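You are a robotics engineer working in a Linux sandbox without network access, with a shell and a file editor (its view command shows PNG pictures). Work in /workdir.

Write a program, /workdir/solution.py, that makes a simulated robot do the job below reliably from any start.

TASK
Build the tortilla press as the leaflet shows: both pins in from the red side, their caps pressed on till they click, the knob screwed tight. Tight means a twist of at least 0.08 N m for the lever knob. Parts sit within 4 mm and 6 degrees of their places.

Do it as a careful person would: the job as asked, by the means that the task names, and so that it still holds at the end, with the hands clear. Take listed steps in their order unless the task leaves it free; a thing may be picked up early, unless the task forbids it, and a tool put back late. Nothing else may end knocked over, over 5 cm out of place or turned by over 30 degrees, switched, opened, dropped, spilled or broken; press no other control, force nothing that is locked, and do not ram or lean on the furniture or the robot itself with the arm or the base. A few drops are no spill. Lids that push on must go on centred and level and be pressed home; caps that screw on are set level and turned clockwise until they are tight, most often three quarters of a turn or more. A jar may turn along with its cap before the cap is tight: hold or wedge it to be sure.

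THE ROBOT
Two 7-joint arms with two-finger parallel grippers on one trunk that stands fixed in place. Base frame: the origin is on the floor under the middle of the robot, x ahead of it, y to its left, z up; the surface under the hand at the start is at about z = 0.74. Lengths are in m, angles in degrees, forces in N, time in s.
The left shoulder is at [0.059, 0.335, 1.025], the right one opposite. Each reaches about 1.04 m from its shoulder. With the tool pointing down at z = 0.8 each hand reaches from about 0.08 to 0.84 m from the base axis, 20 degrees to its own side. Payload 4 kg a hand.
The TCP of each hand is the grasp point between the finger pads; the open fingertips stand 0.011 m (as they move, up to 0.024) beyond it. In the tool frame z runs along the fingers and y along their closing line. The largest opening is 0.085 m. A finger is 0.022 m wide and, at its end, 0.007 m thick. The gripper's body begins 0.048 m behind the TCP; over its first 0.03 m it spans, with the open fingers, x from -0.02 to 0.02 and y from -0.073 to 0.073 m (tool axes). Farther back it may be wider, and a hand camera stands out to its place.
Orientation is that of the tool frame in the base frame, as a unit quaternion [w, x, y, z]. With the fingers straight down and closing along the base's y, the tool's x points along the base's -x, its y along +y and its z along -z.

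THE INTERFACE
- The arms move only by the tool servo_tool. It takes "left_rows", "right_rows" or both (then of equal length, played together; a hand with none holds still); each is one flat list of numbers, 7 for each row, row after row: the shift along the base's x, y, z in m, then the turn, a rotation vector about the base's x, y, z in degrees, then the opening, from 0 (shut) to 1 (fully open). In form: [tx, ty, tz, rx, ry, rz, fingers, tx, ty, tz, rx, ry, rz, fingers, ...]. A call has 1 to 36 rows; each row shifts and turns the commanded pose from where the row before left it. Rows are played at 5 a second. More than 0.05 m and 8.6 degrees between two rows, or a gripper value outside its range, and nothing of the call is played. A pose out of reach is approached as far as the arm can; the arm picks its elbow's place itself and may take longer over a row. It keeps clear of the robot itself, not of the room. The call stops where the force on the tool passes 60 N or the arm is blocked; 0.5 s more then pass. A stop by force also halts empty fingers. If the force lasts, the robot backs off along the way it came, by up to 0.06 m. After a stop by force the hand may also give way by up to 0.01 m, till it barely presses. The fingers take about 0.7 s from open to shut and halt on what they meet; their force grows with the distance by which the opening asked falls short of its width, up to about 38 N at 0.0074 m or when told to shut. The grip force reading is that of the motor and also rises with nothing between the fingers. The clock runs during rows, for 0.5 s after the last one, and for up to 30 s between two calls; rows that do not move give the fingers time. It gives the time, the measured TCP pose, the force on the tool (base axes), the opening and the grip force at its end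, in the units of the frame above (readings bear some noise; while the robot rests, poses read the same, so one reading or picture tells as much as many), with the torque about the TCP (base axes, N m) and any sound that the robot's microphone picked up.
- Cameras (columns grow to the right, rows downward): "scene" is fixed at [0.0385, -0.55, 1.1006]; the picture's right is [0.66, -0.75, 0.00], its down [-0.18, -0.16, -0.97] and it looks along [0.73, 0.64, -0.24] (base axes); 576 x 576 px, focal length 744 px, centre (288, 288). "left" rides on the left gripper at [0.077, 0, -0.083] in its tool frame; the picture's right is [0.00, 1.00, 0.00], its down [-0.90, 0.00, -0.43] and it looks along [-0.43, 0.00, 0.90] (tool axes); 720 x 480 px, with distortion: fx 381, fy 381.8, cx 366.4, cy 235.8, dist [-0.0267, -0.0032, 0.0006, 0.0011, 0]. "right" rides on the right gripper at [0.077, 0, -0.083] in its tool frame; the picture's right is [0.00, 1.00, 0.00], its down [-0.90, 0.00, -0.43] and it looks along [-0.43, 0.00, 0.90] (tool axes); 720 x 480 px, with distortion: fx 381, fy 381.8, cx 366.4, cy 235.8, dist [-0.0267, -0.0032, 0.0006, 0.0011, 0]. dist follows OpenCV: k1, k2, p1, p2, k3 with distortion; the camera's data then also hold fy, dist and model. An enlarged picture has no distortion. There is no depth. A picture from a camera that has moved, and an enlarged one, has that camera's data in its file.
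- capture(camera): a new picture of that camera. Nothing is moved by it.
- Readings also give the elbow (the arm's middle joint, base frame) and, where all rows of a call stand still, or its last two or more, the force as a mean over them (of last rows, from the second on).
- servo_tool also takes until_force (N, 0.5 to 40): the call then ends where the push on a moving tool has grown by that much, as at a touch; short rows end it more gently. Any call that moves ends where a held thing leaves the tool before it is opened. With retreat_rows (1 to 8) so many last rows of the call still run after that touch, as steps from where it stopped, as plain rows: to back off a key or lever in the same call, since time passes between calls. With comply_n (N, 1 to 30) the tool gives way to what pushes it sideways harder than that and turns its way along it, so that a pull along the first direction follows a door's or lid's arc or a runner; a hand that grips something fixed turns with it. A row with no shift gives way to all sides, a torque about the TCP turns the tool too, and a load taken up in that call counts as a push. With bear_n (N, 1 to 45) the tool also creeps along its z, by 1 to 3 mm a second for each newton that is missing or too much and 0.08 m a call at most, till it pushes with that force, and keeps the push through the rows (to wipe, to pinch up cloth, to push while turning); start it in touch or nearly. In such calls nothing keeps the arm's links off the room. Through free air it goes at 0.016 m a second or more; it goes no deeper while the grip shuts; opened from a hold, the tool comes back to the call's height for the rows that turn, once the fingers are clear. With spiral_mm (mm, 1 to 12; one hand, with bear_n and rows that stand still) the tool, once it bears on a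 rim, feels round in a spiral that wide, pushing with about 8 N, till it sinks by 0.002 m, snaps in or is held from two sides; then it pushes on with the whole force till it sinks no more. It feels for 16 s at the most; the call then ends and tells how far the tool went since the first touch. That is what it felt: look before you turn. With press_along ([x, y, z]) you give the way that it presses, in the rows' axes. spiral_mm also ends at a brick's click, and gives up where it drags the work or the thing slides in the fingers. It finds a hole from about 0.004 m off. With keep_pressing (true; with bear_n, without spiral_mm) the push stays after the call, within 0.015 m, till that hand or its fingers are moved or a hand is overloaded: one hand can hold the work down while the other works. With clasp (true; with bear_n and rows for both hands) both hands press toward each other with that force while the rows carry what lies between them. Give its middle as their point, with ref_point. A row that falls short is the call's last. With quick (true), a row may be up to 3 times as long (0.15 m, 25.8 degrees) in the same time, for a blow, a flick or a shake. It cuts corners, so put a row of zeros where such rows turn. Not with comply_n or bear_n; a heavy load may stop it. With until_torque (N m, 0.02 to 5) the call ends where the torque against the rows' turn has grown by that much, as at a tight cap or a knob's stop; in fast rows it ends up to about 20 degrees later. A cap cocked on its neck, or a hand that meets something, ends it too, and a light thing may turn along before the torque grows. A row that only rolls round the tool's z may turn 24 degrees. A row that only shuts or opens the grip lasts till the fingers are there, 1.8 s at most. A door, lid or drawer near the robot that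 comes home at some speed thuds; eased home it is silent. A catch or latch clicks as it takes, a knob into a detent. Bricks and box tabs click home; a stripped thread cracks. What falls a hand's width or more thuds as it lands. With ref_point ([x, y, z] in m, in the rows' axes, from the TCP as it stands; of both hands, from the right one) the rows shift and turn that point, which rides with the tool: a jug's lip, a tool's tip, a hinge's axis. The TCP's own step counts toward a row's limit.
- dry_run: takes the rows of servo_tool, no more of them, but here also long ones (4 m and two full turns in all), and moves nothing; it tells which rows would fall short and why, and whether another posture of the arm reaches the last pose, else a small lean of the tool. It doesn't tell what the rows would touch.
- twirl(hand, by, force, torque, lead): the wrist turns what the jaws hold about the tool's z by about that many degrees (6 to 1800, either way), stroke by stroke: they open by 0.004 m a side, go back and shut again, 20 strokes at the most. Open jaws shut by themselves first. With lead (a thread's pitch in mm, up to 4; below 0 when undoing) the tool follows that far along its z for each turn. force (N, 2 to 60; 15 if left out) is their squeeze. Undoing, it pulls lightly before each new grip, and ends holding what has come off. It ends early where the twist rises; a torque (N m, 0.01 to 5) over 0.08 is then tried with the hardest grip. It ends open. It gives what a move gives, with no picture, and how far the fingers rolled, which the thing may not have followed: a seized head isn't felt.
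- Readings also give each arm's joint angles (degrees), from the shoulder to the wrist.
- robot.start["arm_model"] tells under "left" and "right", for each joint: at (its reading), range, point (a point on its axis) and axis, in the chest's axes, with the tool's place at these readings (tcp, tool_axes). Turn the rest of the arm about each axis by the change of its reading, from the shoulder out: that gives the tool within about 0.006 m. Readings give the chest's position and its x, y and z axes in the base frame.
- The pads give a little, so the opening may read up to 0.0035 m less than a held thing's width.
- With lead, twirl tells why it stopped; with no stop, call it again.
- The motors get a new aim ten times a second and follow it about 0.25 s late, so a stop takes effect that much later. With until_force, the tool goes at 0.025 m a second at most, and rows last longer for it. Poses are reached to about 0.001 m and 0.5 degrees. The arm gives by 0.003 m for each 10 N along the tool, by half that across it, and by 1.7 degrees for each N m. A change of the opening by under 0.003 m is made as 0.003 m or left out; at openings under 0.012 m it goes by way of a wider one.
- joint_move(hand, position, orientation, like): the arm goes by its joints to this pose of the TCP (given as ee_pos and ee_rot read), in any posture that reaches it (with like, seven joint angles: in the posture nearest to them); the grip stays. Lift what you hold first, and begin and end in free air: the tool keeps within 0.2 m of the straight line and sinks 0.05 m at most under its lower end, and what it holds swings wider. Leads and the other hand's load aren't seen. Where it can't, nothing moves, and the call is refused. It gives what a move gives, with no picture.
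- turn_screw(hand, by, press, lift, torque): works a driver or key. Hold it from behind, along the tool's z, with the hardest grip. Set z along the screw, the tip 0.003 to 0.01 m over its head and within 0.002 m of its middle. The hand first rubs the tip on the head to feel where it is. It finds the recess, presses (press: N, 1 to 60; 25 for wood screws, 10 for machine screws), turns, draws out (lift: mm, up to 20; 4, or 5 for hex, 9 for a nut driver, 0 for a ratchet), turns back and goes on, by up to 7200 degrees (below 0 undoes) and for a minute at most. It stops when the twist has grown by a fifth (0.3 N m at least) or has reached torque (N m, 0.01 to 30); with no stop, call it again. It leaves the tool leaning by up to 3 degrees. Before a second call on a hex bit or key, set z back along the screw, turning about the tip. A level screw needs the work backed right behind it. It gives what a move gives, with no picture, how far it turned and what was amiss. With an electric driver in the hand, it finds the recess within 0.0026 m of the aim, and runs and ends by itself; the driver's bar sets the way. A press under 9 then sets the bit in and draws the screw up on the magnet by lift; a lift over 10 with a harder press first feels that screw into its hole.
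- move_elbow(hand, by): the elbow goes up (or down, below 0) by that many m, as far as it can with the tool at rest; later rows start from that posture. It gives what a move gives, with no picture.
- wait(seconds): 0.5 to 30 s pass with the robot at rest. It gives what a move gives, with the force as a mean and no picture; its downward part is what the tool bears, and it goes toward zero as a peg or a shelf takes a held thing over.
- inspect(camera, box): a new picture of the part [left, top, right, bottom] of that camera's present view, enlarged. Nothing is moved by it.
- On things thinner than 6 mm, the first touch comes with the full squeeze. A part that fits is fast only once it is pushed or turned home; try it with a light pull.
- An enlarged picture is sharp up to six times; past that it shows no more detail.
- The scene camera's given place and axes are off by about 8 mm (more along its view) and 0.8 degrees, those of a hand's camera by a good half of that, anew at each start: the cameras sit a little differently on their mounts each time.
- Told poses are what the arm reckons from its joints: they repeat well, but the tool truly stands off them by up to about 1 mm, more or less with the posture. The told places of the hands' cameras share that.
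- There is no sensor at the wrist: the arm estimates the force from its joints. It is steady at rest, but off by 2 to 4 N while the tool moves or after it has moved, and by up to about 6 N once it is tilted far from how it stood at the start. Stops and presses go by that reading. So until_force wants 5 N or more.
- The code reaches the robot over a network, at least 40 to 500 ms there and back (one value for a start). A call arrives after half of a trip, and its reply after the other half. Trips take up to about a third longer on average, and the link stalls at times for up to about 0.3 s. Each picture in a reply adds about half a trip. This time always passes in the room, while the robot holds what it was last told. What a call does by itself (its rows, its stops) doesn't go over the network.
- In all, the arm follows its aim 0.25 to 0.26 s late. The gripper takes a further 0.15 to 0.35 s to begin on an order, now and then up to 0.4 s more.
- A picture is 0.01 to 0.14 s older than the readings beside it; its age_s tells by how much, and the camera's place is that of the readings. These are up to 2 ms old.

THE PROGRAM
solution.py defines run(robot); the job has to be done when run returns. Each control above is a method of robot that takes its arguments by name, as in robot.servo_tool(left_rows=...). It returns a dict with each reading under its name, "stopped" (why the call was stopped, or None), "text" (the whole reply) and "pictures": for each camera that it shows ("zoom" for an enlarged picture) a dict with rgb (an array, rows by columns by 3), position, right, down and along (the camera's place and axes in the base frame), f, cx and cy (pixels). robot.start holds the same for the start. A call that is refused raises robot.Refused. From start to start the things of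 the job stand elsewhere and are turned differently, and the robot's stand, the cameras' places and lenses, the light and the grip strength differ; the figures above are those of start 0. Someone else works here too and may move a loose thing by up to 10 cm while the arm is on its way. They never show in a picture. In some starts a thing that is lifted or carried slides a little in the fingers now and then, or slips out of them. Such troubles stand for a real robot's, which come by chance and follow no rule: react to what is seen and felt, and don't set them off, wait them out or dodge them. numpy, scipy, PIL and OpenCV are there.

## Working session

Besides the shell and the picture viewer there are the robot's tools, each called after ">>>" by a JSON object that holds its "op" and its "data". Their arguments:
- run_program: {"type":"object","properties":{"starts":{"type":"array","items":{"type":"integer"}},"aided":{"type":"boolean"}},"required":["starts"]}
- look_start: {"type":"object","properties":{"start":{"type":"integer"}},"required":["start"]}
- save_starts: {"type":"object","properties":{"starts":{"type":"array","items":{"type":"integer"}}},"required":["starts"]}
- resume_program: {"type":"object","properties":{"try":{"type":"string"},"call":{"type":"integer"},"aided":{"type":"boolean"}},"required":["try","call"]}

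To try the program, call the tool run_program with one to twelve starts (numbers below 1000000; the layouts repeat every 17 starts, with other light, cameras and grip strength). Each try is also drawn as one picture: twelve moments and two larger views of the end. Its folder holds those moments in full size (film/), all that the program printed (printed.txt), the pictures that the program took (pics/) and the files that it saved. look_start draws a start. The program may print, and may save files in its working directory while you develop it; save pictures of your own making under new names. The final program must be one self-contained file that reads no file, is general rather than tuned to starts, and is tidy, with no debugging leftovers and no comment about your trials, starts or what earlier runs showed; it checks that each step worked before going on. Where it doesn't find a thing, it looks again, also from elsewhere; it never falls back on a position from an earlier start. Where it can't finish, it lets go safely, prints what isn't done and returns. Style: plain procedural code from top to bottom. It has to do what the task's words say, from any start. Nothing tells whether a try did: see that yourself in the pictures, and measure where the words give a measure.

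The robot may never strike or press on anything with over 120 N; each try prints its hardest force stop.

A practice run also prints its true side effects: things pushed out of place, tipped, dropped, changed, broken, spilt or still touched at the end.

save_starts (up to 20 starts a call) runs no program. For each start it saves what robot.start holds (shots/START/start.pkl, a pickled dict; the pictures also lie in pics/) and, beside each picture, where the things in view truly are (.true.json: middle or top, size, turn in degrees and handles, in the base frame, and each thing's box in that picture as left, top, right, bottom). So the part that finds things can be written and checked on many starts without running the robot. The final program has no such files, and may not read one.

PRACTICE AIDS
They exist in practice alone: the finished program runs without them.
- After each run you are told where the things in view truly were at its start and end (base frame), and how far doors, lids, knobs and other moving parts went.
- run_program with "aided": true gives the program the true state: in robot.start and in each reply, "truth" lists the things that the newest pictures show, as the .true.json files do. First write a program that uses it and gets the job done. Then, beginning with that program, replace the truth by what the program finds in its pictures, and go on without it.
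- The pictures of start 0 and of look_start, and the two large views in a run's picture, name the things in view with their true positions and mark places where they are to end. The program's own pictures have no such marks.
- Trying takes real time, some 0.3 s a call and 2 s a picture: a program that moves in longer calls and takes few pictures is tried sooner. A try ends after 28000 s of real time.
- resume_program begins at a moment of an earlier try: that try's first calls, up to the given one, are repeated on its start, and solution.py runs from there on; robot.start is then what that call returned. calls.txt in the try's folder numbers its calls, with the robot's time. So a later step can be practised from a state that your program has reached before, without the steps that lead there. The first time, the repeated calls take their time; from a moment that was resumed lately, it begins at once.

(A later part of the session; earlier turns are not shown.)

```bash
cd /workdir && cat src/1_model.py && cat src/2_vision.py
```

```text
"""Build the tortilla press as its leaflet shows.

Lengths are in mm and angles in degrees; a pose is a 4 x 4 matrix.  The hand cameras find every
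part by matching its edges and paint.  While one hand sets a part the other watches, so that the
part's seat in the fingers is measured against the press before it goes in.
"""
import cv2
import numpy as np
from scipy.spatial import ConvexHull
from scipy.spatial.transform import Rotation


class Trouble(Exception):
    """A step did not go as planned."""


# ---------------------------------------------------------------- poses

def shift(x=0.0, y=0.0, z=0.0):
    pose = np.eye(4)
    pose[:3, 3] = x, y, z
    return pose


def turn(x=0.0, y=0.0, z=0.0):
    pose = np.eye(4)
    pose[:3, :3] = Rotation.from_rotvec([x, y, z], degrees=True).as_matrix()
    return pose


def turn_of(pose):
    return Rotation.from_matrix(pose[:3, :3]).as_rotvec(degrees=True)


def placed(pose, position):
    pose = pose.copy()
    pose[:3, 3] = position
    return pose


def apply(pose, points):
    return np.asarray(points, float) @ pose[:3, :3].T + pose[:3, 3]


def heading(pose):
    return np.degrees(np.arctan2(pose[1, 0], pose[0, 0]))


inv = np.linalg.inv
norm = np.linalg.norm


# ---------------------------------------------------------------- shapes of the kit and the hand

def line(a, b):
    """Samples along an edge: rows of point and direction."""
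    a, b = np.array(a, float), np.array(b, float)
    count = int(np.clip(norm(b - a) / 3, 4, 24))
    along = (np.arange(count)[:, None] + 0.7) / (count + 0.4)
    return np.c_[a + along * (b - a), np.tile((b - a) / norm(b - a), (count, 1))]


def oblong(x, y, z, half_x, half_y):
    corners = [(x + i * half_x, y + j * half_y, z) for i, j in ((-1, -1), (1, -1), (1, 1), (-1, 1))]
    return np.vstack([line(corners[i - 1], corners[i]) for i in range(4)])


def ring(centre, radius, axis=2, count=20):
    angle = np.linspace(0, 2 * np.pi, count, endpoint=False)[:, None]
    u, v = np.eye(3)[(axis + 1) % 3], np.eye(3)[(axis + 2) % 3]
    return np.c_[centre + radius * (np.cos(angle) * u + np.sin(angle) * v), np.cos(angle) * v - np.sin(angle) * u]


def block(xs, ys, zs):
    """The corners of a box."""
    return np.array([(x, y, z) for x in xs for y in ys for z in zs], float)


def block_edges(corners):
    """The edges of a box, drawn in a little for their rounding."""
    corners = corners - 0.15 * np.sign(corners - corners.mean(0))
    return np.vstack([line(corners[i], corners[i | bit]) for i in range(8) for bit in (1, 2, 4) if not i & bit])


def lathe(profile):
    """The corners of a convex turned piece; the profile lists heights with their radii."""
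    return np.vstack([ring((0, 0, z), radius, count=16)[:, :3] for z, radius in profile])


def shape(solids, edges, paint=(), profiles=()):
    """Convex solids for hiding and touching, edges and turned outlines for matching, spots of paint."""
    solids = list(solids) + [lathe(profile) for profile in profiles]
    return {
        'corners': solids,
        'planes': [np.unique(ConvexHull(corners).equations.round(5), axis=0) for corners in solids],
        'edges': np.vstack(edges) if edges else np.zeros((0, 6)),
        'profiles': profiles,
        'spots': np.vstack([points[:, :3] for _, points in paint]) if paint else np.zeros((0, 3)),
        'colours': np.array([colour for colour, points in paint for _ in points], int),
    }


RED, TEAL, YELLOW, DARK = range(4)
BORE = 4.45


def bore(x, y, z):
    """The two mouths of a hole that runs along x through a part 2 x thick: edges and dark spots."""
    return ([ring((side, y, z), BORE, 0) for side in (-x, x)],
            [(DARK, ring((side, y, z), 1.5, 0, 4)) for side in (-x, x)])


def base_shape():
    """The origin is the middle of the top face; the red side faces -x."""
    body = block((-80, 80), (-125, 125), (-26, 0))
    mortises = [(x, y, half) for x in (-21, 21) for y, half in ((98, 9.25), (-98, 12.25))]
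    edges = [oblong(0, 0, 0, 79.85, 124.85)[24:], line((-71, -123, 0), (-71, 123, 0))]
    edges += [line((x, y, -26), (x, y, 0)) for x in (-79.85, 79.85) for y in (-124.85, 124.85)]
    edges = [np.vstack(edges), oblong(0, 0, 0, 79.85, 124.85)[:24]]
    edges += [oblong(x, y, 0, 6.15, half) for x, y, half in mortises]
    paint = [(RED, line((-75, -120, 0), (-75, 120, 0)))]
    paint += [(DARK, ring((x, y, 0), 3, count=4)) for x, y, _ in mortises]
    return shape([body], edges, paint)


def post_shape(height, hole, tenon):
    """The origin is the middle of the shoulder, with the tenon below it."""
    body = block((-9, 9), (-16, 16), (0, height))
    peg = block((-6, 6), (-tenon, tenon), (-16, 0))
    rims, spots = bore(9, 0, hole)
    flanks = [line((x, y, -14), (x, y, 0)) for x in (-5.85, 5.85) for y in (0.15 - tenon, tenon - 0.15)]
    return shape([body, peg], [block_edges(body)] + flanks + rims, spots)


def plate_shape():
    """The origin is the middle of the slab's underside; the rib's hole is towards +y."""
    slab = block((-70, 70), (-75, 75), (0, 20))
    rib = block((-11, 11), (-65.5, 107.7), (20, 48))
    rims, spots = bore(11, 92.8, 34)
    flowers = [(RED if y == 0 else TEAL, ring((x, y, 20), 12 if y == 0 else 8, count=8))
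               for x in (-41.3, 41.3) for y in (-41.7, 0, 41.7)]
    return shape([slab, rib], [block_edges(slab), block_edges(rib)] + rims, spots + flowers)


def lever_shape():
    """The origin is the middle of the underside; the hole is towards -y and the stud towards +y."""
    bar = block((-11, 11), (-130.4, 130.4), (0, 24))
    rims, spots = bore(11, -114.8, 12)
    stud = lathe([(24, 3), (36, 3)]) + (0, STUD, 0)
    return shape([bar, stud], [block_edges(bar), ring((0, STUD, 35.3), 2.7, count=10)] + rims, spots)


def pin_shape():
    """The origin is under the head; z runs to the tip."""
    paint = [(RED, ring((0, 0, z), 10, count=12)) for z in (-10, -4)] + [(RED, ring((0, 0, -14), 5, count=6))]
    edges = [ring((0, 0, -13.6), 9.5), ring((0, 0, -0.3), 9.7), ring((0, 0, 75), 1.7, count=8)]
    return shape([], edges, paint, [[(-14, 8.6), (-12.6, 10), (-1, 10), (0, 9)], [(0, 3.7), (70, 3.7), (75, 1.8)]])


def cap_shape():
    """The origin is the middle of the mouth; z runs to the closed end."""
    paint = [(TEAL, ring((0, 0, z), radius, count=10)) for z, radius in ((0, 7.5), (4, 10), (13, 10), (18, 4))]
    edges = [ring((0, 0, 0), 9.3), ring((0, 0, 0), 4.6, count=12), ring((0, 0, 16), 9.95), ring((0, 0, 18), 8)]
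    return shape([], edges, paint, [[(0, 9.3), (0.8, 10), (16, 10), (18, 8)]])


def knob_shape():
    """The origin is the middle of the foot."""
    head = [(12, 8), (17, 14), (21.5, 16), (27, 16), (32, 12.5), (35, 7), (36, 0.5)]
    paint = [(YELLOW, ring((0, 0, z), radius, count=10)) for z, radius in ((4, 10), (24, 16), (32, 12.5), (35, 7))]
    return shape([], [ring((0, 0, 0), 10)], paint, [[(0, 10), (8, 10), (12, 8)], head])


def holder_shape():
    """The origin is the middle of the underside."""
    tray = block((-122, 122), (-80, 80), (0, 4))
    stand = block((27.5, 117.5), (-55, 75), (4, 18))
    cradles = [block((x, x + 5), (y - 8, y + 8), (4, 23)) for x in (-97, -49) for y in (59, 4)]
    cradles += [block((x - 2, x + 20), (-72, -50), (4, 12)) for x in (-104.8, -39.5)]
    return shape([tray, stand] + cradles, [oblong(0, 0, 4, 122, 80), block_edges(stand)])


def fingertip(width):
    """How far the fingertips stand beyond the TCP at this opening."""
    return min(24.0, np.sqrt(57.15 ** 2 - (width / 2 - 5.1) ** 2) - 32)


def hand_shape(width):
    """The hand in its tool frame; the camera is the last solid."""
    tip, inner = fingertip(width), width / 2
    solids = []
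    for side in (-1, 1):
        mirror = np.array([1, side, 1])
        solids.append(block((-11, 11), (inner, inner + 7.5), (tip - 38, tip)) * mirror)
        solids.append(np.vstack([block((-11, 11), (inner + 5, inner + 12), (tip - 18,)),
                                 block((-14, 14), (inner + 3, inner + 21), (tip - 40,)),
                                 block((-14, 14), (inner + 4, inner + 32), (tip - 62,))]) * mirror)
        solids.append(np.vstack([block((-19, 19), (inner + 2, inner + 30), (tip - 50,)),
                                 block((-19, 19), (5, max(66, inner + 31)), (-88,))]) * mirror)
    solids.append(np.vstack([block((-22, 22), (-30, 30), (-55,)), lathe([(-85, 42), (-140, 44)])]))
    solids.append(lathe([(-140, 48), (-330, 48)]))
    solids.append(block((-72, -30), (-18, 18), (-135, -95)))
    solids.append(block((40, 100), (-20, 20), (-125, -76)))
    return shape(solids, [])


STUD = 114.5
SHAPES = {
    'base': base_shape(), 'holder': holder_shape(), 'plate': plate_shape(), 'lever': lever_shape(),
    'knob': knob_shape(), 'short post': post_shape(47, 34, 9), 'tall post': post_shape(76, 60, 12),
    'pin': pin_shape(), 'cap': cap_shape(),
}
ALONG_X = turn(y=90)

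# The seats of the holder, and the places of the parts on the base.
SEATS = {
    'short post 1': shift(45, 50, 22), 'short post 2': shift(100, 50, 22),
    'tall post 1': shift(45, -30, 22), 'tall post 2': shift(100, -30, 22),
    'pin 1': shift(-100, 59, 22) @ ALONG_X, 'pin 2': shift(-100, 4, 22) @ ALONG_X,
    'cap 1': shift(-104.8, -61, 20) @ ALONG_X, 'cap 2': shift(-39.5, -61, 20) @ ALONG_X,
}
PLACES = {
    'short post 1': shift(21, 98, 0), 'short post 2': shift(-21, 98, 0),
    'tall post 1': shift(21, -98, 0), 'tall post 2': shift(-21, -98, 0),
    'plate': shift(0, 5.2, 0), 'lever': shift(0, 16.8, 48), 'knob': shift(0, 16.8 + STUD, 72),
    'pin 1': shift(-30, 98, 34) @ ALONG_X, 'pin 2': shift(-30, -98, 60) @ ALONG_X,
    'cap 1': shift(31, 98, 34) @ ALONG_X, 'cap 2': shift(31, -98, 60) @ ALONG_X,
}


def kind(name):
    return name.rstrip(' 12')


# ---------------------------------------------------------------- what is known of the scene

HANDS = ('left', 'right')
parts = {}       # name -> (what it rides on: None, a hand or another part; its pose on that)
readings = {}    # the robot's newest readings
mounts = {}      # hand -> how its camera truly sits, against its told place


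def tool(hand):
    w, x, y, z = readings[hand + '_ee_rot']
    pose = shift(*np.array(readings[hand + '_ee_pos']) * 1000)
    pose[:3, :3] = Rotation.from_quat([x, y, z, w]).as_matrix()
    return pose


def width(hand):
    return readings[hand + '_grip_width'] * 1000


def where(name):
    if name is None:
        return np.eye(4)
    if name in HANDS:
        return tool(name)
    parent, pose = parts[name]
    return where(parent) @ pose


def put(name, pose, parent=None):
    parts[name] = (parent, inv(where(parent)) @ pose)


def move_to(name, pose):
    put(name, pose, parts[name][0])


def family(name):
    """A part with all that rides on it."""
    return [name] + [member for child in parts if parts[child][0] == name for member in family(child)]


# ---------------------------------------------------------------- seeing

def prepare(picture, hand):
    """A picture made ready for matching: undistorted, as gradients and paint, with its camera."""
    rgb = np.asarray(picture['rgb'])
    lens = np.array([[picture['f'], 0, picture['cx'] - 0.5],
                     [0, picture.get('fy', picture['f']), picture['cy'] - 0.5], [0, 0, 1]])
    enlarged = picture.get('dist') is None
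    if not enlarged:
        maps = cv2.initUndistortRectifyMap(lens, np.array(picture['dist'], float), None, lens,
                                           rgb.shape[1::-1], cv2.CV_32FC1)
        rgb = cv2.remap(rgb, *maps, cv2.INTER_CUBIC, borderMode=cv2.BORDER_REPLICATE)
    smooth = cv2.GaussianBlur(rgb.astype(np.float32), (0, 0), 1.2 if enlarged else 0.8)
    red, green, blue = cv2.split(np.log(smooth + 0.15 * np.median(smooth) + 3))
    light, warmth, yellowness = (red + green + blue) / 3, red - green, green - blue
    channels = cv2.merge([light, 1.5 * warmth, 0.8 * yellowness])
    surround = cv2.morphologyEx(light, cv2.MORPH_CLOSE, np.ones((61, 61) if enlarged else (35, 35), np.uint8))
    paint = np.dstack([(warmth - 0.5 * yellowness - 0.35) / 0.2, (-0.05 - warmth) / 0.2,
                       (yellowness - warmth - 0.5) / 0.25, (surround - light - 0.2) / 0.25])
    told = shift(*np.array(picture['position']) * 1000)
    told[:3, :3] = Rotation.from_matrix(np.array([picture[k] for k in ('right', 'down', 'along')]).T).as_matrix()
    dx, dy = (cv2.Sobel(channels, cv2.CV_32F, i, 1 - i, scale=1 / 8) for i in (1, 0))
    return {'hand': hand, 'told': told, 'lens': lens, 'slopes': (dx, dy), 'paint': np.clip(paint, 0, 1),
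            'size': rgb.shape[1::-1], 'grain': float(np.median(norm(dx[::4, ::4], axis=2))),
            'hands': {h: (tool(h), hand_shape(width(h))) for h in HANDS}, 'jitter': np.eye(4)}


def camera(shot):
    return shot['told'] @ mounts[shot['hand']] @ shot['jitter']


def project(shot, points):
    """Pixels and depths of points."""
    local = apply(inv(camera(shot)), points)
    depth = np.maximum(local[..., 2], 1e-3)
    return local[..., :2] / depth[..., None] * shot['lens'].diagonal()[:2] + shot['lens'][:2, 2], depth


def inside(shot, pixels, margin=4):
    return np.all((pixels > margin) & (pixels < np.array(shot['size']) - 1 - margin), axis=-1)


def solids_of(pose, form, grow):
    """The planes of a shape's solids in the room, pushed outwards by grow."""
    return [planes @ inv(pose) - (0, 0, 0, grow) for planes in form['planes']]


def screens(shot, poses):
    """All that may hide something in this picture: these parts and both hands."""
    solids = [solid for name, pose in poses.items() for solid in solids_of(pose, SHAPES[kind(name)], -0.35)]
    for hand, (pose, form) in shot['hands'].items():
        own = solids_of(pose, form, 0.8)
        solids += own[:-1] if hand == shot['hand'] else own
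    return solids


def hidden(points, eye, solids):
    planes = np.vstack(solids)
    starts = np.cumsum([0] + [len(solid) for solid in solids[:-1]])
    at_point = points @ planes[:, :3].T + planes[:, 3]
    change = planes[:, :3] @ eye + planes[:, 3] - at_point
    crossing = -at_point / np.where(change == 0, 1e-9, change)
    enter = np.maximum.reduceat(np.where(change < 0, crossing, 0), starts, axis=1)
    leave = np.minimum.reduceat(np.where(change >= 0, crossing, 1), starts, axis=1)
    return (np.minimum(leave, 1) > np.maximum(enter, 0)).any(axis=1)


def outline(profile, eye):
    """The two outlines of a turned piece, seen from a point of its own frame."""
    rows = [np.zeros((0, 6))]
    distance, bearing = np.hypot(eye[0], eye[1]), np.arctan2(eye[1], eye[0])
    for (z0, r0), (z1, r1) in zip(profile, profile[1:]):
        cosine = (r0 + (r1 - r0) / (z1 - z0) * (eye[2] - z0)) / max(distance, 1e-6)
        if abs(cosine) < 1 and np.hypot(z1 - z0, r1 - r0) > 3:
            for angle in bearing + np.arccos(cosine) * np.array([-1, 1]):
                c, s = np.cos(angle), np.sin(angle)
                rows.append(line((r0 * c, r0 * s, z0), (r1 * c, r1 * s, z1)))
    for z, radius in profile[1:-1]:
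        if len(profile) > 4:
            rows.append(ring((0, 0, z), radius, count=32))
    return np.vstack(rows)


def samples(shot, name, pose, solids):
    """What shows of a part: edge points, their directions, spots of paint and their colours."""
    form, eye = SHAPES[kind(name)], camera(shot)[:3, 3]
    edges = np.vstack([form['edges']] + [outline(profile, apply(inv(pose), eye)) for profile in form['profiles']])
    points, spots = apply(pose, edges[:, :3]), apply(pose, form['spots'])
    shows = ~hidden(np.vstack([points, spots]), eye, solids)
    on_edge, on_spot = shows[:len(points)], shows[len(points):]
    return points[on_edge], edges[on_edge, 3:] @ pose[:3, :3].T, spots[on_spot], form['colours'][on_spot]


def normals(shot, points, directions):
    along = project(shot, points + 0.1 * directions)[0] - project(shot, points)[0]
    along /= norm(along, axis=1, keepdims=True) + 1e-12
    return np.c_[-along[:, 1], along[:, 0]]


def edges_near(shot, pixels, across, reach):
    """The three strongest edges within reach of each pixel, across its line: offsets and strengths."""
    steps = np.linspace(-1, 1, 41) * reach[:, None]
    along = np.c_[across[:, 1], -across[:, 0]]
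    slope = 0
    for aside in (-2, -1, 0, 1, 2):
        at = (pixels[:, None] + steps[..., None] * across[:, None] + aside * along[:, None]).astype(np.float32)
        for i in (0, 1):
            slope = slope + cv2.remap(shot['slopes'][i], at, None, cv2.INTER_LINEAR) * across[:, i, None, None] / 5
    strength = norm(slope, axis=2) / (0.008 + 1.2 * shot['grain'])
    before, middle, after = strength[:, :-2], strength[:, 1:-1], strength[:, 2:]
    peaks = np.where((middle > before) & (middle >= after) & (middle > 1), middle, 0)
    peaks[peaks < 0.3 * peaks.max(axis=1, keepdims=True)] = 0
    offsets = steps[:, 1:-1] + (after - before) / (2 * (2 * middle - before - after) + 1e-9) * reach[:, None] / 20
    best = np.argsort(-peaks, axis=1)[:, :3]
    return np.take_along_axis(offsets, best, 1), np.take_along_axis(peaks, best, 1)


def agreement(shots, names):
    """The share of these parts' edges and paint that the pictures bear out, and how much of them shows."""
    edge_hits, paint_hits = [np.zeros(0)], [np.zeros(0)]
    for shot in shots:
        solids = screens(shot, {name: where(name) for name in parts})
        for name in names:
            points, directions, spots, colours = samples(shot, name, where(name), solids)
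            pixels, depth = project(shot, points)
            seen = inside(shot, pixels)
            if seen.any():
                near = 0.7 + 0.45 * shot['lens'][0, 0] / depth[seen]
                offsets, strengths = edges_near(shot, pixels[seen], normals(shot, points, directions)[seen], near + 1.5)
                edge_hits.append(((abs(offsets) < near[:, None]) & (strengths > 0)).any(axis=1))
            pixels = project(shot, spots)[0]
            seen = inside(shot, pixels) & (colours != DARK)
            column, row = pixels[seen].round().astype(int).T
            paint_hits.append(shot['paint'][row, column, colours[seen]])
    edge_hits, paint_hits = np.concatenate(edge_hits), np.concatenate(paint_hits)
    if len(edge_hits) < 12:
        return 0.0
    return float(edge_hits.mean() * (min(1, paint_hits.mean() / 0.6) if len(paint_hits) > 4 else 1))


def effect(frame, points, pull):
    """How a small shift and turn of a frame moves riding points along pull."""
    force = pull @ frame[:3, :3]
    return np.c_[force, np.radians(np.cross(apply(inv(frame), points), force))]


def twist(values):
    return shift(*values[:3]) @ turn(*values[3:])


def fit(shots, free, reaches=(2.5, 1.5, 1.0, 0.7), calibrate=False):
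    """Move the free parts until their edges lie on those in the pictures.

    free maps a part to how far it may be off: three shifts and three turns in its own axes.  The
    first picture's camera stands where it is told; the others may be off by the arms' error.
    """
    spreads = {('part', name): spread for name, spread in free.items()}
    for i, shot in enumerate(shots):
        if calibrate:
            spreads['mount', shot['hand']] = [5, 5, 5, 0.6, 0.6, 0.6]
        if calibrate or shot['hand'] != shots[0]['hand']:
            spreads['shot', i] = [0.3, 0.3, 0.3, 0.05, 0.05, 0.05] if calibrate else [0.7, 0.7, 0.7, 0.12, 0.12, 0.12]
    keys = list(spreads)
    stiffness = 1 / np.concatenate([spreads[key] for key in keys]).astype(float) ** 2
    moved = np.zeros(len(stiffness))
    names = sorted({member for name in free for member in family(name)})
    for reach in reaches:
        rows, offsets, strengths, scales = [], [], [], []
        for i, shot in enumerate(shots):
            solids, eye = screens(shot, {name: where(name) for name in parts}), camera(shot)
            for name in names:
                points, directions = samples(shot, name, where(name), solids)[:2]
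                seen = inside(shot, project(shot, points)[0])
                if not seen.any():
                    continue
                points, across = points[seen], normals(shot, points[seen], directions[seen])
                pixels, depth = project(shot, points)
                per_mm = shot['lens'][0, 0] / depth
                offset, strength = edges_near(shot, pixels, across, reach * per_mm + 1.5)
                slant = -(across * (pixels - shot['lens'][:2, 2])).sum(axis=1) / shot['lens'][0, 0]
                pull = np.c_[across, slant] @ eye[:3, :3].T
                row = np.zeros((len(points), len(moved)))
                for k, (what, which) in enumerate(keys):
                    if what == 'part' and name in family(which):
                        row[:, 6 * k:6 * k + 6] = effect(where(which), points, pull)
                    elif (what, which) in (('shot', i), ('mount', shot['hand'])):
                        row[:, 6 * k:6 * k + 6] = -effect(eye, points, pull)
                rows.append(row)
                offsets.append(offset / per_mm[:, None])
                strengths.append(strength)
                scales.append(0.15 + 0.4 / per_mm)
        if not rows:
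            return
        rows, offsets, strengths, scales = map(np.concatenate, (rows, offsets, strengths, scales))
        step = np.zeros(len(moved))
        for softness in np.linspace(0.7, 0.2, 8) * reach:
            miss = (offsets - (rows @ step)[:, None]) / np.maximum(softness, scales)[:, None]
            weights = np.minimum(strengths / 3, 1) / (1 + miss ** 2) ** 2
            choice = weights.argmax(axis=1)[:, None]
            weight = np.take_along_axis(weights, choice, 1)[:, 0] / (2 * scales) ** 2
            wanted = np.take_along_axis(offsets, choice, 1)[:, 0]
            step = np.linalg.solve(rows.T @ (rows * weight[:, None]) + np.diag(stiffness),
                                   rows.T @ (weight * wanted) - stiffness * moved)
        moved += step
        for (what, which), values in zip(keys, step.reshape(-1, 6)):
            if what == 'part':
                move_to(which, where(which) @ twist(values))
            elif what == 'shot':
                shots[which]['jitter'] = shots[which]['jitter'] @ twist(values)
            else:
                mounts[which] = mounts[which] @ twist(values)


def edge_maps(shot, blur):
    """For eight directions, how strong an edge lies within blur pixels, against the clutter round it."""
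    if ('maps', blur) not in shot:
        dx, dy = shot['slopes']
        whole = np.sqrt((dx ** 2 + dy ** 2).sum(axis=2))
        maps = []
        for angle in np.arange(8) * np.pi / 8:
            slope = norm(dx * np.float32(np.cos(angle)) + dy * np.float32(np.sin(angle)), axis=2)
            edge = np.clip(slope / (0.008 + 1.2 * shot['grain']) - 0.8, 0, 1.5) / 1.5 * (slope > 0.92 * whole)
            edge = cv2.GaussianBlur(cv2.dilate(edge.astype(np.float32), np.ones((blur, blur), np.uint8)), (0, 0), blur / 3)
            maps.append(edge - 0.5 * cv2.blur(edge, (25, 25)))
        shot['maps', blur] = np.dstack(maps)
    return shot['maps', blur]


def search(shots, name, poses, reach, step, axes=((1, 0, 0), (0, 1, 0)), keep=4):
    """Slide a part from each of these poses over a plane; the poses that match the pictures best."""
    ticks = np.arange(-np.ceil(reach / step), np.ceil(reach / step) + 1) * step
    slides = np.stack(np.meshgrid(ticks, ticks), -1).reshape(-1, 2) @ np.array(axes, float)
    relative = {member: inv(where(name)) @ where(member) for member in family(name)}
    others = {other: where(other) for other in parts if other not in relative} if reach < 20 else {}
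    found = []
    for pose in poses:
        sums, counts = np.zeros((2, len(slides))), np.zeros((2, len(slides)))
        for shot in shots:
            members = {member: pose @ offset for member, offset in relative.items()}
            solids = screens(shot if reach < 20 else {**shot, 'hands': {}}, {**others, **members})
            pieces = [samples(shot, member, members[member], solids) for member in members]
            points, directions, spots, colours = (np.concatenate(piece) for piece in zip(*pieces))
            thin = len(points) // 150 + 1
            points, directions = points[::thin], directions[::thin]
            across = normals(shot, points, directions)
            bins = np.round(np.arctan2(across[:, 1], across[:, 0]) / np.pi * 8).astype(int) % 8
            blur = int(np.clip(step * shot['lens'][0, 0] / project(shot, pose[:3, 3])[1] / 2, 1, 5)) * 2 + 1
            for k, (table, at, layer) in enumerate(((edge_maps(shot, blur), points, bins), (shot['paint'], spots, colours))):
                pixels = project(shot, slides[:, None] + at)[0]
                seen = inside(shot, pixels)
                column, row = np.moveaxis(np.where(seen[..., None], pixels + 0.5, 0).astype(int), -1, 0)
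                sums[k] += (table[row, column, layer] * seen).sum(axis=1)
                counts[k] += np.where(seen, 1, 0.3).sum(axis=1)
        scores = sums[0] / (counts[0] + 10) + 0.5 * sums[1] / (counts[1] + 10)
        for i in np.argsort(-scores)[:30]:
            found.append((scores[i], shift(*slides[i]) @ pose))
    best = []
    for _, pose in sorted(found, key=lambda entry: -entry[0]):
        if all(apart(name, pose, other) > 2.5 * step for other in best):
            best.append(pose)
            if len(best) == keep:
                break
    return best


def apart(name, pose, other):
    """How far a part's ends lie apart between two poses, leaving out turns that do not show."""
    form = SHAPES[kind(name)]
    corners = np.vstack(form['corners'])
    if form['profiles']:
        corners = np.array([(0, 0, corners[:, 2].min()), (0, 0, corners[:, 2].max())])
    return norm(apply(pose, corners) - apply(other, corners), axis=1).max()


def settle(shots, name, poses, spread):
    """Fit a part from each of these poses and leave it at the best; its agreement there."""
    results = []
    for pose in poses:
        move_to(name, pose)
        fit(shots, {name: spread})
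        results.append((agreement(shots, family(name)), where(name)))
    score, pose = max(results, key=lambda result: result[0])
    move_to(name, pose)
    return score
```

```bash
cd /workdir && cat devlib.py lib1.py mont.py show.py last.sh; cat solution.py | tail -60
```

```text
import pickle,glob,time,json
exec(open('/workdir/src/1_model.py').read()); exec(open('/workdir/src/2_vision.py').read())
from mont import mont
def mk(pic,hand,S):
    readings.update(S); s=prepare(pic,hand); s['rgb']=undist(pic); return s
def undist(p):
    if p.get('dist') is None: return p['rgb']
    K=np.array([[p['f'],0,p['cx']-.5],[0,p['fy'],p['cy']-.5],[0,0,1]]); return cv2.undistort(p['rgb'],K,np.array(p['dist'],float))
def draw(s,names=None,hands=False):
    im=s['rgb']; im=np.clip(255*(im/np.percentile(im,99.5))**.8,0,255).astype(np.uint8)
    sol=screens(s,{n:where(n) for n in parts})
    for n in names or parts:
        P,D,sp,c=samples(s,n,where(n),sol)
        for u in project(s,P)[0]:
            if abs(u).max()<3000: cv2.circle(im,(int(round(u[0])),int(round(u[1]))),1,(0,0,255),-1)
    if hands:
        for h,(T,f) in s['hands'].items():
            for c in f['corners']:
                u,z=project(s,apply(T,c))
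                if z.min()>10: cv2.polylines(im,[cv2.convexHull(u.astype(np.int32))],True,(0,255,0),1)
    return im
def pp(T): return np.round(T[:3,3],1).tolist()+np.round(turn_of(T),1).tolist()
def nominal(x=710,y=70,a=0):
    parts.clear(); B=shift(x,y,774)@turn(z=a); put('base',B); put('holder',B@shift(-30,-250,-26))
    for n,T in SEATS.items(): parts[n]=('holder',T)
    put('plate',B@shift(15,240,-26)); put('lever',B@shift(-120,211.7,-26)); put('knob',B@shift(-130,-115,-26))
import numpy as np, pickle, cv2
from scipy.spatial.transform import Rotation as Rot
DOWN=np.diag([-1.,1.,-1.])
def rx(a): return Rot.from_euler('x',a,degrees=True).as_matrix()
def ry(a): return Rot.from_euler('y',a,degrees=True).as_matrix()
def rz(a): return Rot.from_euler('z',a,degrees=True).as_matrix()
FLIP=rz(180)@DOWN
S={};CMD={};GR={}
def upd(r):
    S.update({k:v for k,v in r.items() if k!='pictures'}); return r
def pose(h):
    q=S[h+'_ee_rot']; return np.array(S[h+'_ee_pos'])*1000,Rot.from_quat([q[1],q[2],q[3],q[0]]).as_matrix()
def init(robot):
    upd(robot.start)
    for h in('left','right'): CMD[h]=pose(h); GR[h]=1 if S[h+'_grip_force']<5 else 0
def rows(h,p,R,g,step):
    p0,R0=CMD[h]; d=np.array(p)-p0; w=Rot.from_matrix(R@R0.T).as_rotvec(degrees=True)
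    n=int(max(1,np.ceil(np.linalg.norm(d)/step),np.ceil(np.linalg.norm(w)/8)))
    return [float(x) for x in (list(d/n/1000)+list(w/n)+[g])*n]
def rep(h,tag,r):
    p1,R1=pose(h);p,R=CMD[h]
    print(tag,h[0],np.round(p,1),'err',np.round(p1-p,1),np.round(Rot.from_matrix(R1@R.T).as_rotvec(degrees=True),1),'F',S[h+'_contact_force'],'w',S[h+'_grip_width'],S[h+'_grip_force'],r['stopped'] or '',extra(r))
def extra(r):
    return [l for l in r['text'].split('\n') if not l.startswith(('left','right','clock','chest'))] or ''
def go(robot,h,p=None,R=None,g=None,step=40,hold=0,tag='go',**kw):
    p=CMD[h][0] if p is None else np.array(p,float);R=CMD[h][1] if R is None else R
    if g is not None: GR[h]=g
    rw=rows(h,p,R,GR[h],step)+[0,0,0,0,0,0,GR[h]]*hold
    r=upd(robot.servo_tool(**{h+'_rows':rw},**kw)); CMD[h]=(p,R); rep(h,tag,r)
    if r['stopped'] or 'bear_n' in kw: CMD[h]=pose(h)
    return r
def dry(robot,h,p,R,tag=''):
    p0,R0=CMD[h]; w=Rot.from_matrix(R@R0.T).as_rotvec(degrees=True)
    r=robot.dry_run(**{h+'_rows':[float(x) for x in list((np.array(p)-p0)/1000)+list(w)+[1]]}); print('dry',tag,h[0],r['text'][:300])
L=[]
def snap(robot,h,name):
    c=robot.capture(camera=h)['pictures'][h]; L.append((name,h,None,dict(S),c)); pickle.dump(L,open('views.pkl','wb'))
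def truth(r,*names):
    print([(t['name'],t['centre'],t['yaw'],t['tilt']) for t in r.get('truth',[]) if any(n in t['name'] for n in names)])
F=lambda t,r=0,a=0: rz(a)@rx(r)@ry(-t)@FLIP
PARK={'left':[400,520,1000],'right':[400,-520,1000]}
def park(robot,h): go(robot,h,PARK[h],F(30),tag='park')
def flip(robot):
    for h,s in(('right',-1),('left',1)):
        go(robot,h,PARK[h],rz(100*s)@DOWN); park(robot,h)
def observe(robot,h,P,az,tilt=72,dist=240):
    R=F(tilt,0,az); d=R@np.array([-.31,0,.95]); C=np.array(P)-d*dist
    go(robot,h,C-R@[77,0,-83],R,g=1,tag='obs')
def go2(robot,dl,dr,n=1,hold=0,**kw):
    a={}
    for h,d in(('left',dl),('right',dr)):
        a[h+'_rows']=[float(x) for x in (list(np.array(d)/n/1000)+[0,0,0,GR[h]])*n+[0,0,0,0,0,0,GR[h]]*hold]; CMD[h]=(CMD[h][0]+d,CMD[h][1])
    r=upd(robot.servo_tool(**a,**kw)); rep('left','two',r); rep('right','two',r); return r
import numpy as np,cv2
def mont(ims,path,cols=2,w=720,labels=None,gain=True):
    hs=[]
    out=[]
    for i,im in enumerate(ims):
        im=np.ascontiguousarray(im)
        if gain:
            im=np.clip(255*(im/max(np.percentile(im,99.5),1))**0.8,0,255).astype(np.uint8)
        im=cv2.resize(im,(w,int(im.shape[0]*w/im.shape[1])),interpolation=cv2.INTER_AREA)
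        if labels: cv2.putText(im,str(labels[i]),(5,18),0,0.55,(255,255,255),1)
        out.append(im)
    h=max(o.shape[0] for o in out); rows=(len(out)+cols-1)//cols
    W=np.zeros((rows*h,cols*w,3),np.uint8)
    for i,o in enumerate(out): W[(i//cols)*h:(i//cols)*h+o.shape[0],(i%cols)*w:(i%cols+1)*w]=o
    cv2.imwrite(path,W[:,:,::-1])
import pickle,sys,glob
from mont import *
d=sorted(glob.glob('runs/*/views.pkl'))[-1]
L=pickle.load(open(d,'rb'))
idx=[int(a) for a in sys.argv[1:]] or range(len(L))
mont([L[i][4]['rgb'] for i in idx],'pics/m0.png',cols=3,w=560,labels=[f'{i} {L[i][0]}' for i in idx])
ls -d runs/*/ | tail -1
    q=S[h+'_ee_rot']; return np.array(S[h+'_ee_pos'])*1000,Rot.from_quat([q[1],q[2],q[3],q[0]]).as_matrix()
def init(robot):
    upd(robot.start)
    for h in('left','right'): CMD[h]=pose(h); GR[h]=1 if S[h+'_grip_force']<5 else 0
def rows(h,p,R,g,step):
    p0,R0=CMD[h]; d=np.array(p)-p0; w=Rot.from_matrix(R@R0.T).as_rotvec(degrees=True)
    n=int(max(1,np.ceil(np.linalg.norm(d)/step),np.ceil(np.linalg.norm(w)/8)))
    return [float(x) for x in (list(d/n/1000)+list(w/n)+[g])*n]
def rep(h,tag,r):
    p1,R1=pose(h);p,R=CMD[h]
    print(tag,h[0],np.round(p,1),'err',np.round(p1-p,1),np.round(Rot.from_matrix(R1@R.T).as_rotvec(degrees=True),1),'F',S[h+'_contact_force'],'w',S[h+'_grip_width'],S[h+'_grip_force'],r['stopped'] or '',extra(r))
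def extra(r):
    return [l for l in r['text'].split('\n') if not l.startswith(('left','right','clock','chest'))] or ''
def go(robot,h,p=None,R=None,g=None,step=40,hold=0,tag='go',**kw):
    p=CMD[h][0] if p is None else np.array(p,float);R=CMD[h][1] if R is None else R
    if g is not None: GR[h]=g
    rw=rows(h,p,R,GR[h],step)+[0,0,0,0,0,0,GR[h]]*hold
    r=upd(robot.servo_tool(**{h+'_rows':rw},**kw)); CMD[h]=(p,R); rep(h,tag,r)
    if r['stopped'] or 'bear_n' in kw: CMD[h]=pose(h)
    return r
def dry(robot,h,p,R,tag=''):
    p0,R0=CMD[h]; w=Rot.from_matrix(R@R0.T).as_rotvec(degrees=True)
    r=robot.dry_run(**{h+'_rows':[float(x) for x in list((np.array(p)-p0)/1000)+list(w)+[1]]}); print('dry',tag,h[0],r['text'][:300])
L=[]
def snap(robot,h,name):
    c=robot.capture(camera=h)['pictures'][h]; L.append((name,h,None,dict(S),c)); pickle.dump(L,open('views.pkl','wb'))
def truth(r,*names):
    print([(t['name'],t['centre'],t['yaw'],t['tilt']) for t in r.get('truth',[]) if any(n in t['name'] for n in names)])
F=lambda t,r=0,a=0: rz(a)@rx(r)@ry(-t)@FLIP
PARK={'left':[400,520,1000],'right':[400,-520,1000]}
def park(robot,h): go(robot,h,PARK[h],F(30),tag='park')
def flip(robot):
    for h,s in(('right',-1),('left',1)):
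        go(robot,h,PARK[h],rz(100*s)@DOWN); park(robot,h)
def observe(robot,h,P,az,tilt=72,dist=240):
    R=F(tilt,0,az); d=R@np.array([-.31,0,.95]); C=np.array(P)-d*dist
    go(robot,h,C-R@[77,0,-83],R,g=1,tag='obs')
def go2(robot,dl,dr,n=1,hold=0,**kw):
    a={}
    for h,d in(('left',dl),('right',dr)):
        a[h+'_rows']=[float(x) for x in (list(np.array(d)/n/1000)+[0,0,0,GR[h]])*n+[0,0,0,0,0,0,GR[h]]*hold]; CMD[h]=(CMD[h][0]+d,CMD[h][1])
    r=upd(robot.servo_tool(**a,**kw)); rep('left','two',r); rep('right','two',r); return r
def run(robot):
    init(robot);h='left';GR['right']=1
    park(robot,'right')
    R=F(25);G=np.array([575.3+1,-241,768.])+[11.5,0,16]+[-5,0,0]
    go(robot,h,[560,0,930],R);dry(robot,h,G,R);dry(robot,h,G+[0,-36,0],R);dry(robot,h,G+[0,-36,80],R);dry(robot,h,G+[0,-36,40],F(30));dry(robot,h,G+[0,-36,40],F(25,-10))
    go(robot,h,G+[0,0,60],R,g=.4);snap(robot,h,'cap above');go(robot,h,G,step=10,until_force=8);go(robot,h,g=0);snap(robot,h,'cap grip')
    go(robot,h,G+[0,0,20],step=5);go(robot,h,G+[0,0,100]);T=G+[741-575.3,167.5+241,39.7]
    go(robot,h,[600,168,920]);go(robot,h,T+[22,0,60]);go(robot,h,T+[22,0,0],step=10,hold=2);snap(robot,h,'cap over')
    observe(robot,'right',[750,168,815],60,dist=240);snap(robot,'right','cap obs')
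    R=F(70);B=np.array([666,168,807.5])-R[:,2]*24-[3,0,0]
    go(robot,'right',B+[-60,0,15],R,g=0);go(robot,'right',B+[-3,0,0],step=10);snap(robot,'right','back')
    truth(robot.capture(camera='scene'),'plate','base','pin')
    go(robot,h,T+[15,0,0],step=2);snap(robot,h,'tip')
    for i in range(10):
        r=go2(robot,[-2,0,0],[1.5 if i>1 else 0,0,0],hold=2)
        truth(robot.capture(camera='left'),'base','pin')
        if 'click' in r['text']: break
    snap(robot,h,'on')
```

View /workdir/start0/pics/000_scene.png

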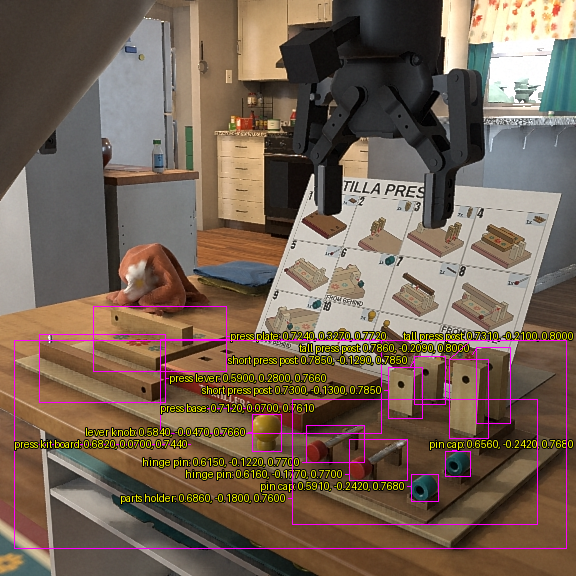

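```bash
cd /workdir && cat t1.py; for d in runs/*/; do echo $d; ls $d; done; cat runs/010_start1/printed.txt | cut -c1-250; python -c "
import json;print(json.dumps(json.load(open('shots/0/pics/000_scene.true.json')),indent=0)[:1500])"; ls shots/0 shots/0/pics
```

```text
from devlib import *
V,_=pickle.load(open('geo.pkl','rb'))
for h in HANDS: mounts[h]=twist([V[f'{h}{i}'] for i in range(6)])
L=pickle.load(open('runs/006_start1/views.pkl','rb'))
nominal()
out=[]
for i in (0,3,14,23):
    l=L[i]; t=time.time(); s=mk(l[4],l[1],l[3]); print(time.time()-t,s['grain']); out.append(draw(s,hands=True))
mont(out,'pics/m0.png',gain=False)
runs/002_start1/
pics
runs/003_start1/
calls.txt
film
film.png
pics
printed.txt
solution.py
runs/004_start1/
calls.txt
film
film.png
pics
printed.txt
solution.py
views.pkl
runs/005_start1/
calls.txt
film
film.png
pics
printed.txt
solution.py
views.pkl
runs/006_start1/
calls.txt
film
film.png
pics
printed.txt
solution.py
views.pkl
runs/007_start1/
calls.txt
film
film.png
pics
printed.txt
solution.py
runs/008_start1/
calls.txt
film
film.png
pics
printed.txt
solution.py
runs/009_start1/
calls.txt
film
film.png
pics
printed.txt
solution.py
views.pkl
runs/010_start1/
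calls.txt
film
film.png
pics
printed.txt
solution.py
views.pkl
park r [ 400. -520. 1000.] err [ 0.3 -0.6 -0.3] [-0.1 -0.  -0.1] F [0.3, 0.9, 0.5] w 0.0853 0.1  
go l [560.   0. 930.] err [0.5 1.  1. ] [0.1 0.3 0. ] F [1.3, 1.8, 0.2] w 0.0853 0.1  
dry  l every row is in reach
dry  l every row is in reach
dry  l every row is in reach
dry  l every row is in reach
dry  l every row is in reach
go l [ 582.8 -241.   844. ] err [0.7 0.7 0.5] [-0.   0.3  0.2] F [-1.3, 1.6, 0.2] w 0.034 0.1  
go l [ 582.8 -241.   784. ] err [0.6 0.4 0. ] [-0.2  0.3  0.1] F [-0.8, -0.3, 0.2] w 0.034 0.0  
go l [ 582.8 -241.   784. ] err [0.7 0.5 0.5] [-0.2  0.2  0.1] F [-0.9, 0.0, 1.3] w 0.0221 40.6  
go l [ 582.8 -241.   804. ] err [0.4 0.1 0.7] [-0.4  0.4  0.1] F [-0.2, 1.3, -2.6] w 0.0221 40.9  
go l [ 582.8 -241.   884. ] err [0.5 0.8 1.3] [-0.2  0.3 -0. ] F [-0.7, 1.3, -1.5] w 0.0221 40.5  
go l [600. 168. 920.] err [  -9.5 -232.7  -19.4] [-0.4  0.2 -0.2] F [-1.4, 1.3, -0.7] w 0.0 31.3 stopped in row 5 (left hand): the held thing left the tool; the commanded pose is now the measured one ['stopped in row 5 (left hand): the held thing lef
go l [770.5 167.5 883.7] err [-0.3 -0.9  1.3] [0. 0. 0.] F [-1.0, 0.2, 0.1] w 0.0 31.8  
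go l [770.5 167.5 823.7] err [-0.4  0.1  0.9] [0. 0. 0.] F [1.3, 0.7, 0.1] w 0.0 32.1  
obs r [680.6  47.9 857.3] err [ 0.2 -1.   0.7] [ 0.1  0.1 -0.4] F [0.8, -1.8, -1.4] w 0.0853 0.1  
go r [580.4 168.  830.7] err [ 0.7 -0.5  0.1] [-0.1  0.2 -0.3] F [1.4, -1.8, -0.3] w 0.0 32.8  
go r [637.4 168.  815.7] err [-5.4  5.5  7.2] [ 0.3 -0.   0.1] F [-9.8, -0.3, 9.3] w 0.0 31.3  
[('press base', [0.719, 0.07, 0.761], -94.0, 0), ('press plate', [0.723, 0.09, 0.799], -95.0, 1), ('hinge pin', [0.699, 0.169, 0.807], -95.0, 85), ('hinge pin', [0.605, -0.093, 0.799], -124.0, 98), ('pin cap', [0.851, -0.256, 0.749], -154.0, 0), ('pi
go l [763.5 167.5 823.7] err [3.6 0.2 3.2] [ 0.1 -0.6  0. ] F [8.9, 0.2, -0.3] w 0.0 31.0  
two l [761.5 167.5 823.7] err [4.  0.2 4.4] [ 0.1 -0.6  0.1] F [7.9, 0.7, 0.5] w 0.0 31.4  
two r [637.4 168.  815.7] err [-5.1  4.2  6.8] [ 0.3 -0.2  0. ] F [-10.1, -1.0, 9.3] w 0.0 31.0  
[('press base', [0.719, 0.07, 0.761], -94.0, 0), ('hinge pin', [0.699, 0.17, 0.807], -94.0, 85), ('hinge pin', [0.605, -0.093, 0.799], -124.0, 98), ('pin cap', [0.851, -0.256, 0.749], -154.0, 0), ('pin cap', [0.621, -0.132, 0.784], 109.0, 172)]
two l [759.5 167.5 823.7] err [4.6 0.5 4.8] [ 0.1 -0.7  0.1] F [9.9, 0.4, 1.4] w 0.0 31.0  
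two r [637.4 168.  815.7] err [-4.7  4.3  6.7] [ 0.3 -0.2  0. ] F [-9.4, -0.9, 9.1] w 0.0 30.5  
[('press base', [0.719, 0.07, 0.761], -94.0, 0), ('hinge pin', [0.7, 0.17, 0.807], -94.0, 85), ('hinge pin', [0.605, -0.093, 0.799], -124.0, 98), ('pin cap', [0.851, -0.256, 0.749], -154.0, 0), ('pin cap', [0.621, -0.132, 0.784], 109.0, 172)]
two l [757.5 167.5 823.7] err [6.1 0.8 5.5] [-0.  -0.8  0.1] F [13.0, 0.2, 0.5] w 0.0 30.8  
two r [638.9 168.  815.7] err [-5.4  4.4  6.5] [ 0.2 -0.   0.1] F [-11.4, -1.0, 9.2] w 0.0 30.5  
[('press base', [0.719, 0.07, 0.761], -94.0, 0), ('hinge pin', [0.7, 0.17, 0.808], -94.0, 84), ('hinge pin', [0.605, -0.093, 0.799], -124.0, 98), ('pin cap', [0.851, -0.256, 0.749], -154.0, 0), ('pin cap', [0.621, -0.132, 0.784], 109.0, 172)]
two l [755.5 167.5 823.7] err [7.4 1.  5.7] [-0.  -0.9  0.1] F [15.0, 0.0, 1.0] w 0.0 30.7  
two r [640.4 168.  815.7] err [-6.2  4.2  6.4] [ 0.2 -0.   0.1] F [-11.5, -1.4, 8.9] w 0.0 31.2  
[('press base', [0.719, 0.07, 0.761], -94.0, 0), ('hinge pin', [0.701, 0.17, 0.808], -94.0, 84), ('hinge pin', [0.605, -0.093, 0.799], -124.0, 98), ('pin cap', [0.851, -0.256, 0.749], -154.0, 0), ('pin cap', [0.621, -0.132, 0.784], 109.0, 172)]
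two l [753.5 167.5 823.7] err [8.9 1.  6.1] [-0.  -1.1  0.1] F [17.3, -0.1, 1.6] w 0.0 30.9  
two r [641.9 168.  815.7] err [-6.7  4.8  6.5] [ 0.1 -0.   0.1] F [-13.1, -1.6, 9.5] w 0.0 31.3  
[('press base', [0.719, 0.07, 0.761], -94.0, 0), ('hinge pin', [0.702, 0.17, 0.808], -94.0, 84), ('hinge pin', [0.605, -0.093, 0.799], -124.0, 98), ('pin cap', [0.851, -0.256, 0.749], -154.0, 0), ('pin cap', [0.621, -0.132, 0.784], 109.0, 172)]
two l [751.5 167.5 823.7] err [9.9 1.4 6.8] [-0.  -1.3  0.1] F [19.9, -0.3, 0.7] w 0.0 30.7  
two r [643.4 168.  815.7] err [-7.5  4.9  6.5] [ 0.1 -0.   0.1] F [-14.8, -2.4, 9.8] w 0.0 30.5  
[('press base', [0.719, 0.07, 0.761], -94.0, 0), ('hinge pin', [0.703, 0.17, 0.808], -94.0, 83), ('hinge pin', [0.605, -0.093, 0.799], -124.0, 98), ('pin cap', [0.851, -0.256, 0.749], -154.0, 0), ('pin cap', [0.621, -0.132, 0.784], 109.0, 172)]
two l [749.5 167.5 823.7] err [11.6  1.1  7.5] [-0.  -1.5  0.1] F [21.3, 0.2, 0.8] w 0.0 30.5  
two r [644.9 168.  815.7] err [-8.3  4.8  6.4] [ 0.1 -0.   0.2] F [-14.9, -2.0, 9.6] w 0.0 30.6  
[('press base', [0.719, 0.07, 0.761], -94.0, 0), ('hinge pin', [0.704, 0.17, 0.808], -94.0, 83), ('hinge pin', [0.605, -0.093, 0.799], -124.0, 98), ('pin cap', [0.851, -0.256, 0.749], -154.0, 0), ('pin cap', [0.621, -0.132, 0.784], 109.0, 172)]
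two l [747.5 167.5 823.7] err [12.5  1.2  8.8] [-0.1 -1.7  0.1] F [23.8, 0.4, 1.6] w 0.0 31.3  
two r [646.4 168.  815.7] err [-8.7  4.9  6.4] [ 0.1 -0.   0.2] F [-16.6, -2.3, 10.4] w 0.0 30.7  
[('press base', [0.719, 0.07, 0.761], -94.0, 0), ('hinge pin', [0.705, 0.17, 0.809], -94.0, 82), ('hinge pin', [0.605, -0.093, 0.799], -124.0, 98), ('pin cap', [0.851, -0.256, 0.749], -154.0, 0), ('pin cap', [0.621, -0.132, 0.784], 109.0, 172)]
two l [745.5 167.5 823.7] err [13.9  1.2  9.1] [-0.1 -1.7  0.2] F [24.3, 0.9, 2.0] w 0.0 30.9  
two r [647.9 168.  815.7] err [-9.1  4.9  6.5] [ 0.1 -0.   0.2] F [-18.2, -3.2, 10.7] w 0.0 30.8  
[('press base', [0.719, 0.07, 0.761], -94.0, 0), ('hinge pin', [0.706, 0.17, 0.809], -94.0, 82), ('hinge pin', [0.605, -0.093, 0.799], -124.0, 98), ('pin cap', [0.851, -0.256, 0.749], -154.0, 0), ('pin cap', [0.621, -0.132, 0.784], 109.0, 172)]
two l [743.5 167.5 823.7] err [15.   1.5  9.9] [-0.1 -1.9  0.2] F [26.7, 0.5, 1.3] w 0.0 30.9  
two r [649.4 168.  815.7] err [-9.6  5.2  6.8] [ 0.1 -0.   0.2] F [-18.7, -3.4, 10.9] w 0.0 31.4  
[('press base', [0.719, 0.07, 0.761], -94.0, 0), ('hinge pin', [0.707, 0.17, 0.809], -94.0, 82), ('hinge pin', [0.605, -0.093, 0.799], -124.0, 98), ('pin cap', [0.851, -0.256, 0.749], -154.0, 0), ('pin cap', [0.621, -0.132, 0.784], 109.0, 172)]
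{
"time_s": 0.0,
"things": [
{
"name": "press base",
"centre": [
0.712,
0.07,
0.761
],
"size": [
0.25,
0.16,
0.026
],
"yaw": -89.0,
"tilt": 0,
"foot_top_z": [
0.748,
0.774
],
"box": [
160,
339,
381,
433
]
},
{
"name": "short press post",
"centre": [
0.785,
-0.129,
0.785
],
"size": [
0.032,
0.018,
0.063
],
"yaw": -89.0,
"tilt": 0,
"foot_top_z": [
0.754,
0.817
],
"box": [
414,
356,
445,
404
]
},
{
"name": "short press post",
"centre": [
0.73,
-0.13,
0.785
],
"size": [
0.032,
0.018,
0.063
],
"yaw": -89.0,
"tilt": 0,
"foot_top_z": [
0.754,
0.817
],
"box": [
388,
367,
422,
418
]
},
{
"name": "tall press post",
"centre": [
0.786,
-0.209,
0.8
],
"size": [
0.032,
0.018,
0.092
],
"yaw": -89.0,
"tilt": 0,
"foot_top_z": [
0.754,
0.846
],
"box": [
476,
347,
510,
423
]
},
{
"name": "tall press post",
"centre": [
0.731,
-0.21,
0.8
],
"size": [
0.032,
0.018,
0.092
],
"yaw": -89.0,
"tilt": 0,
"foot_top_z": [
0.754,
0.846
],
"box": [
449,
359,
488,
438
]
},
{
"name": "press plate",
"centre": [
0.724,
0.327,
0.772
],
"size": [
0.183,
0.14,
0.048
],
"yaw": -89.0,
"tilt": 0,
"foot_top_z": [
0.748,
0.796
],
"box": [
93,
306,
226,
371
]
},
{
"name": "press lever",
"centre": [
0.59,
0.28,
0.766
],
"size": [
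0.261,
0.022,
0.036
],
"yaw": -89.0,
"tilt": 0,
"foot_top_z": [
0.748,
0.784
],
"box": [
39,
334,
165,
402
]
},
{
"name": "hinge pin",
"centre": [
0.615,
-0.122,
0.77
],
"size": [
0.02,
0.02,
0.089
],
"yaw": -89.0,
"tilt": 90,
"foot_top_z": [
0.758,
0.782
],
"box": [
306,
425,
364,
462
]
},
{
"n
shots/0:
pics
start.pkl

shots/0/pics:
000_left.json
000_left.png
000_left.true.json
000_right.json
000_right.png
000_right.true.json
000_scene.json
000_scene.png
000_scene.true.json
```

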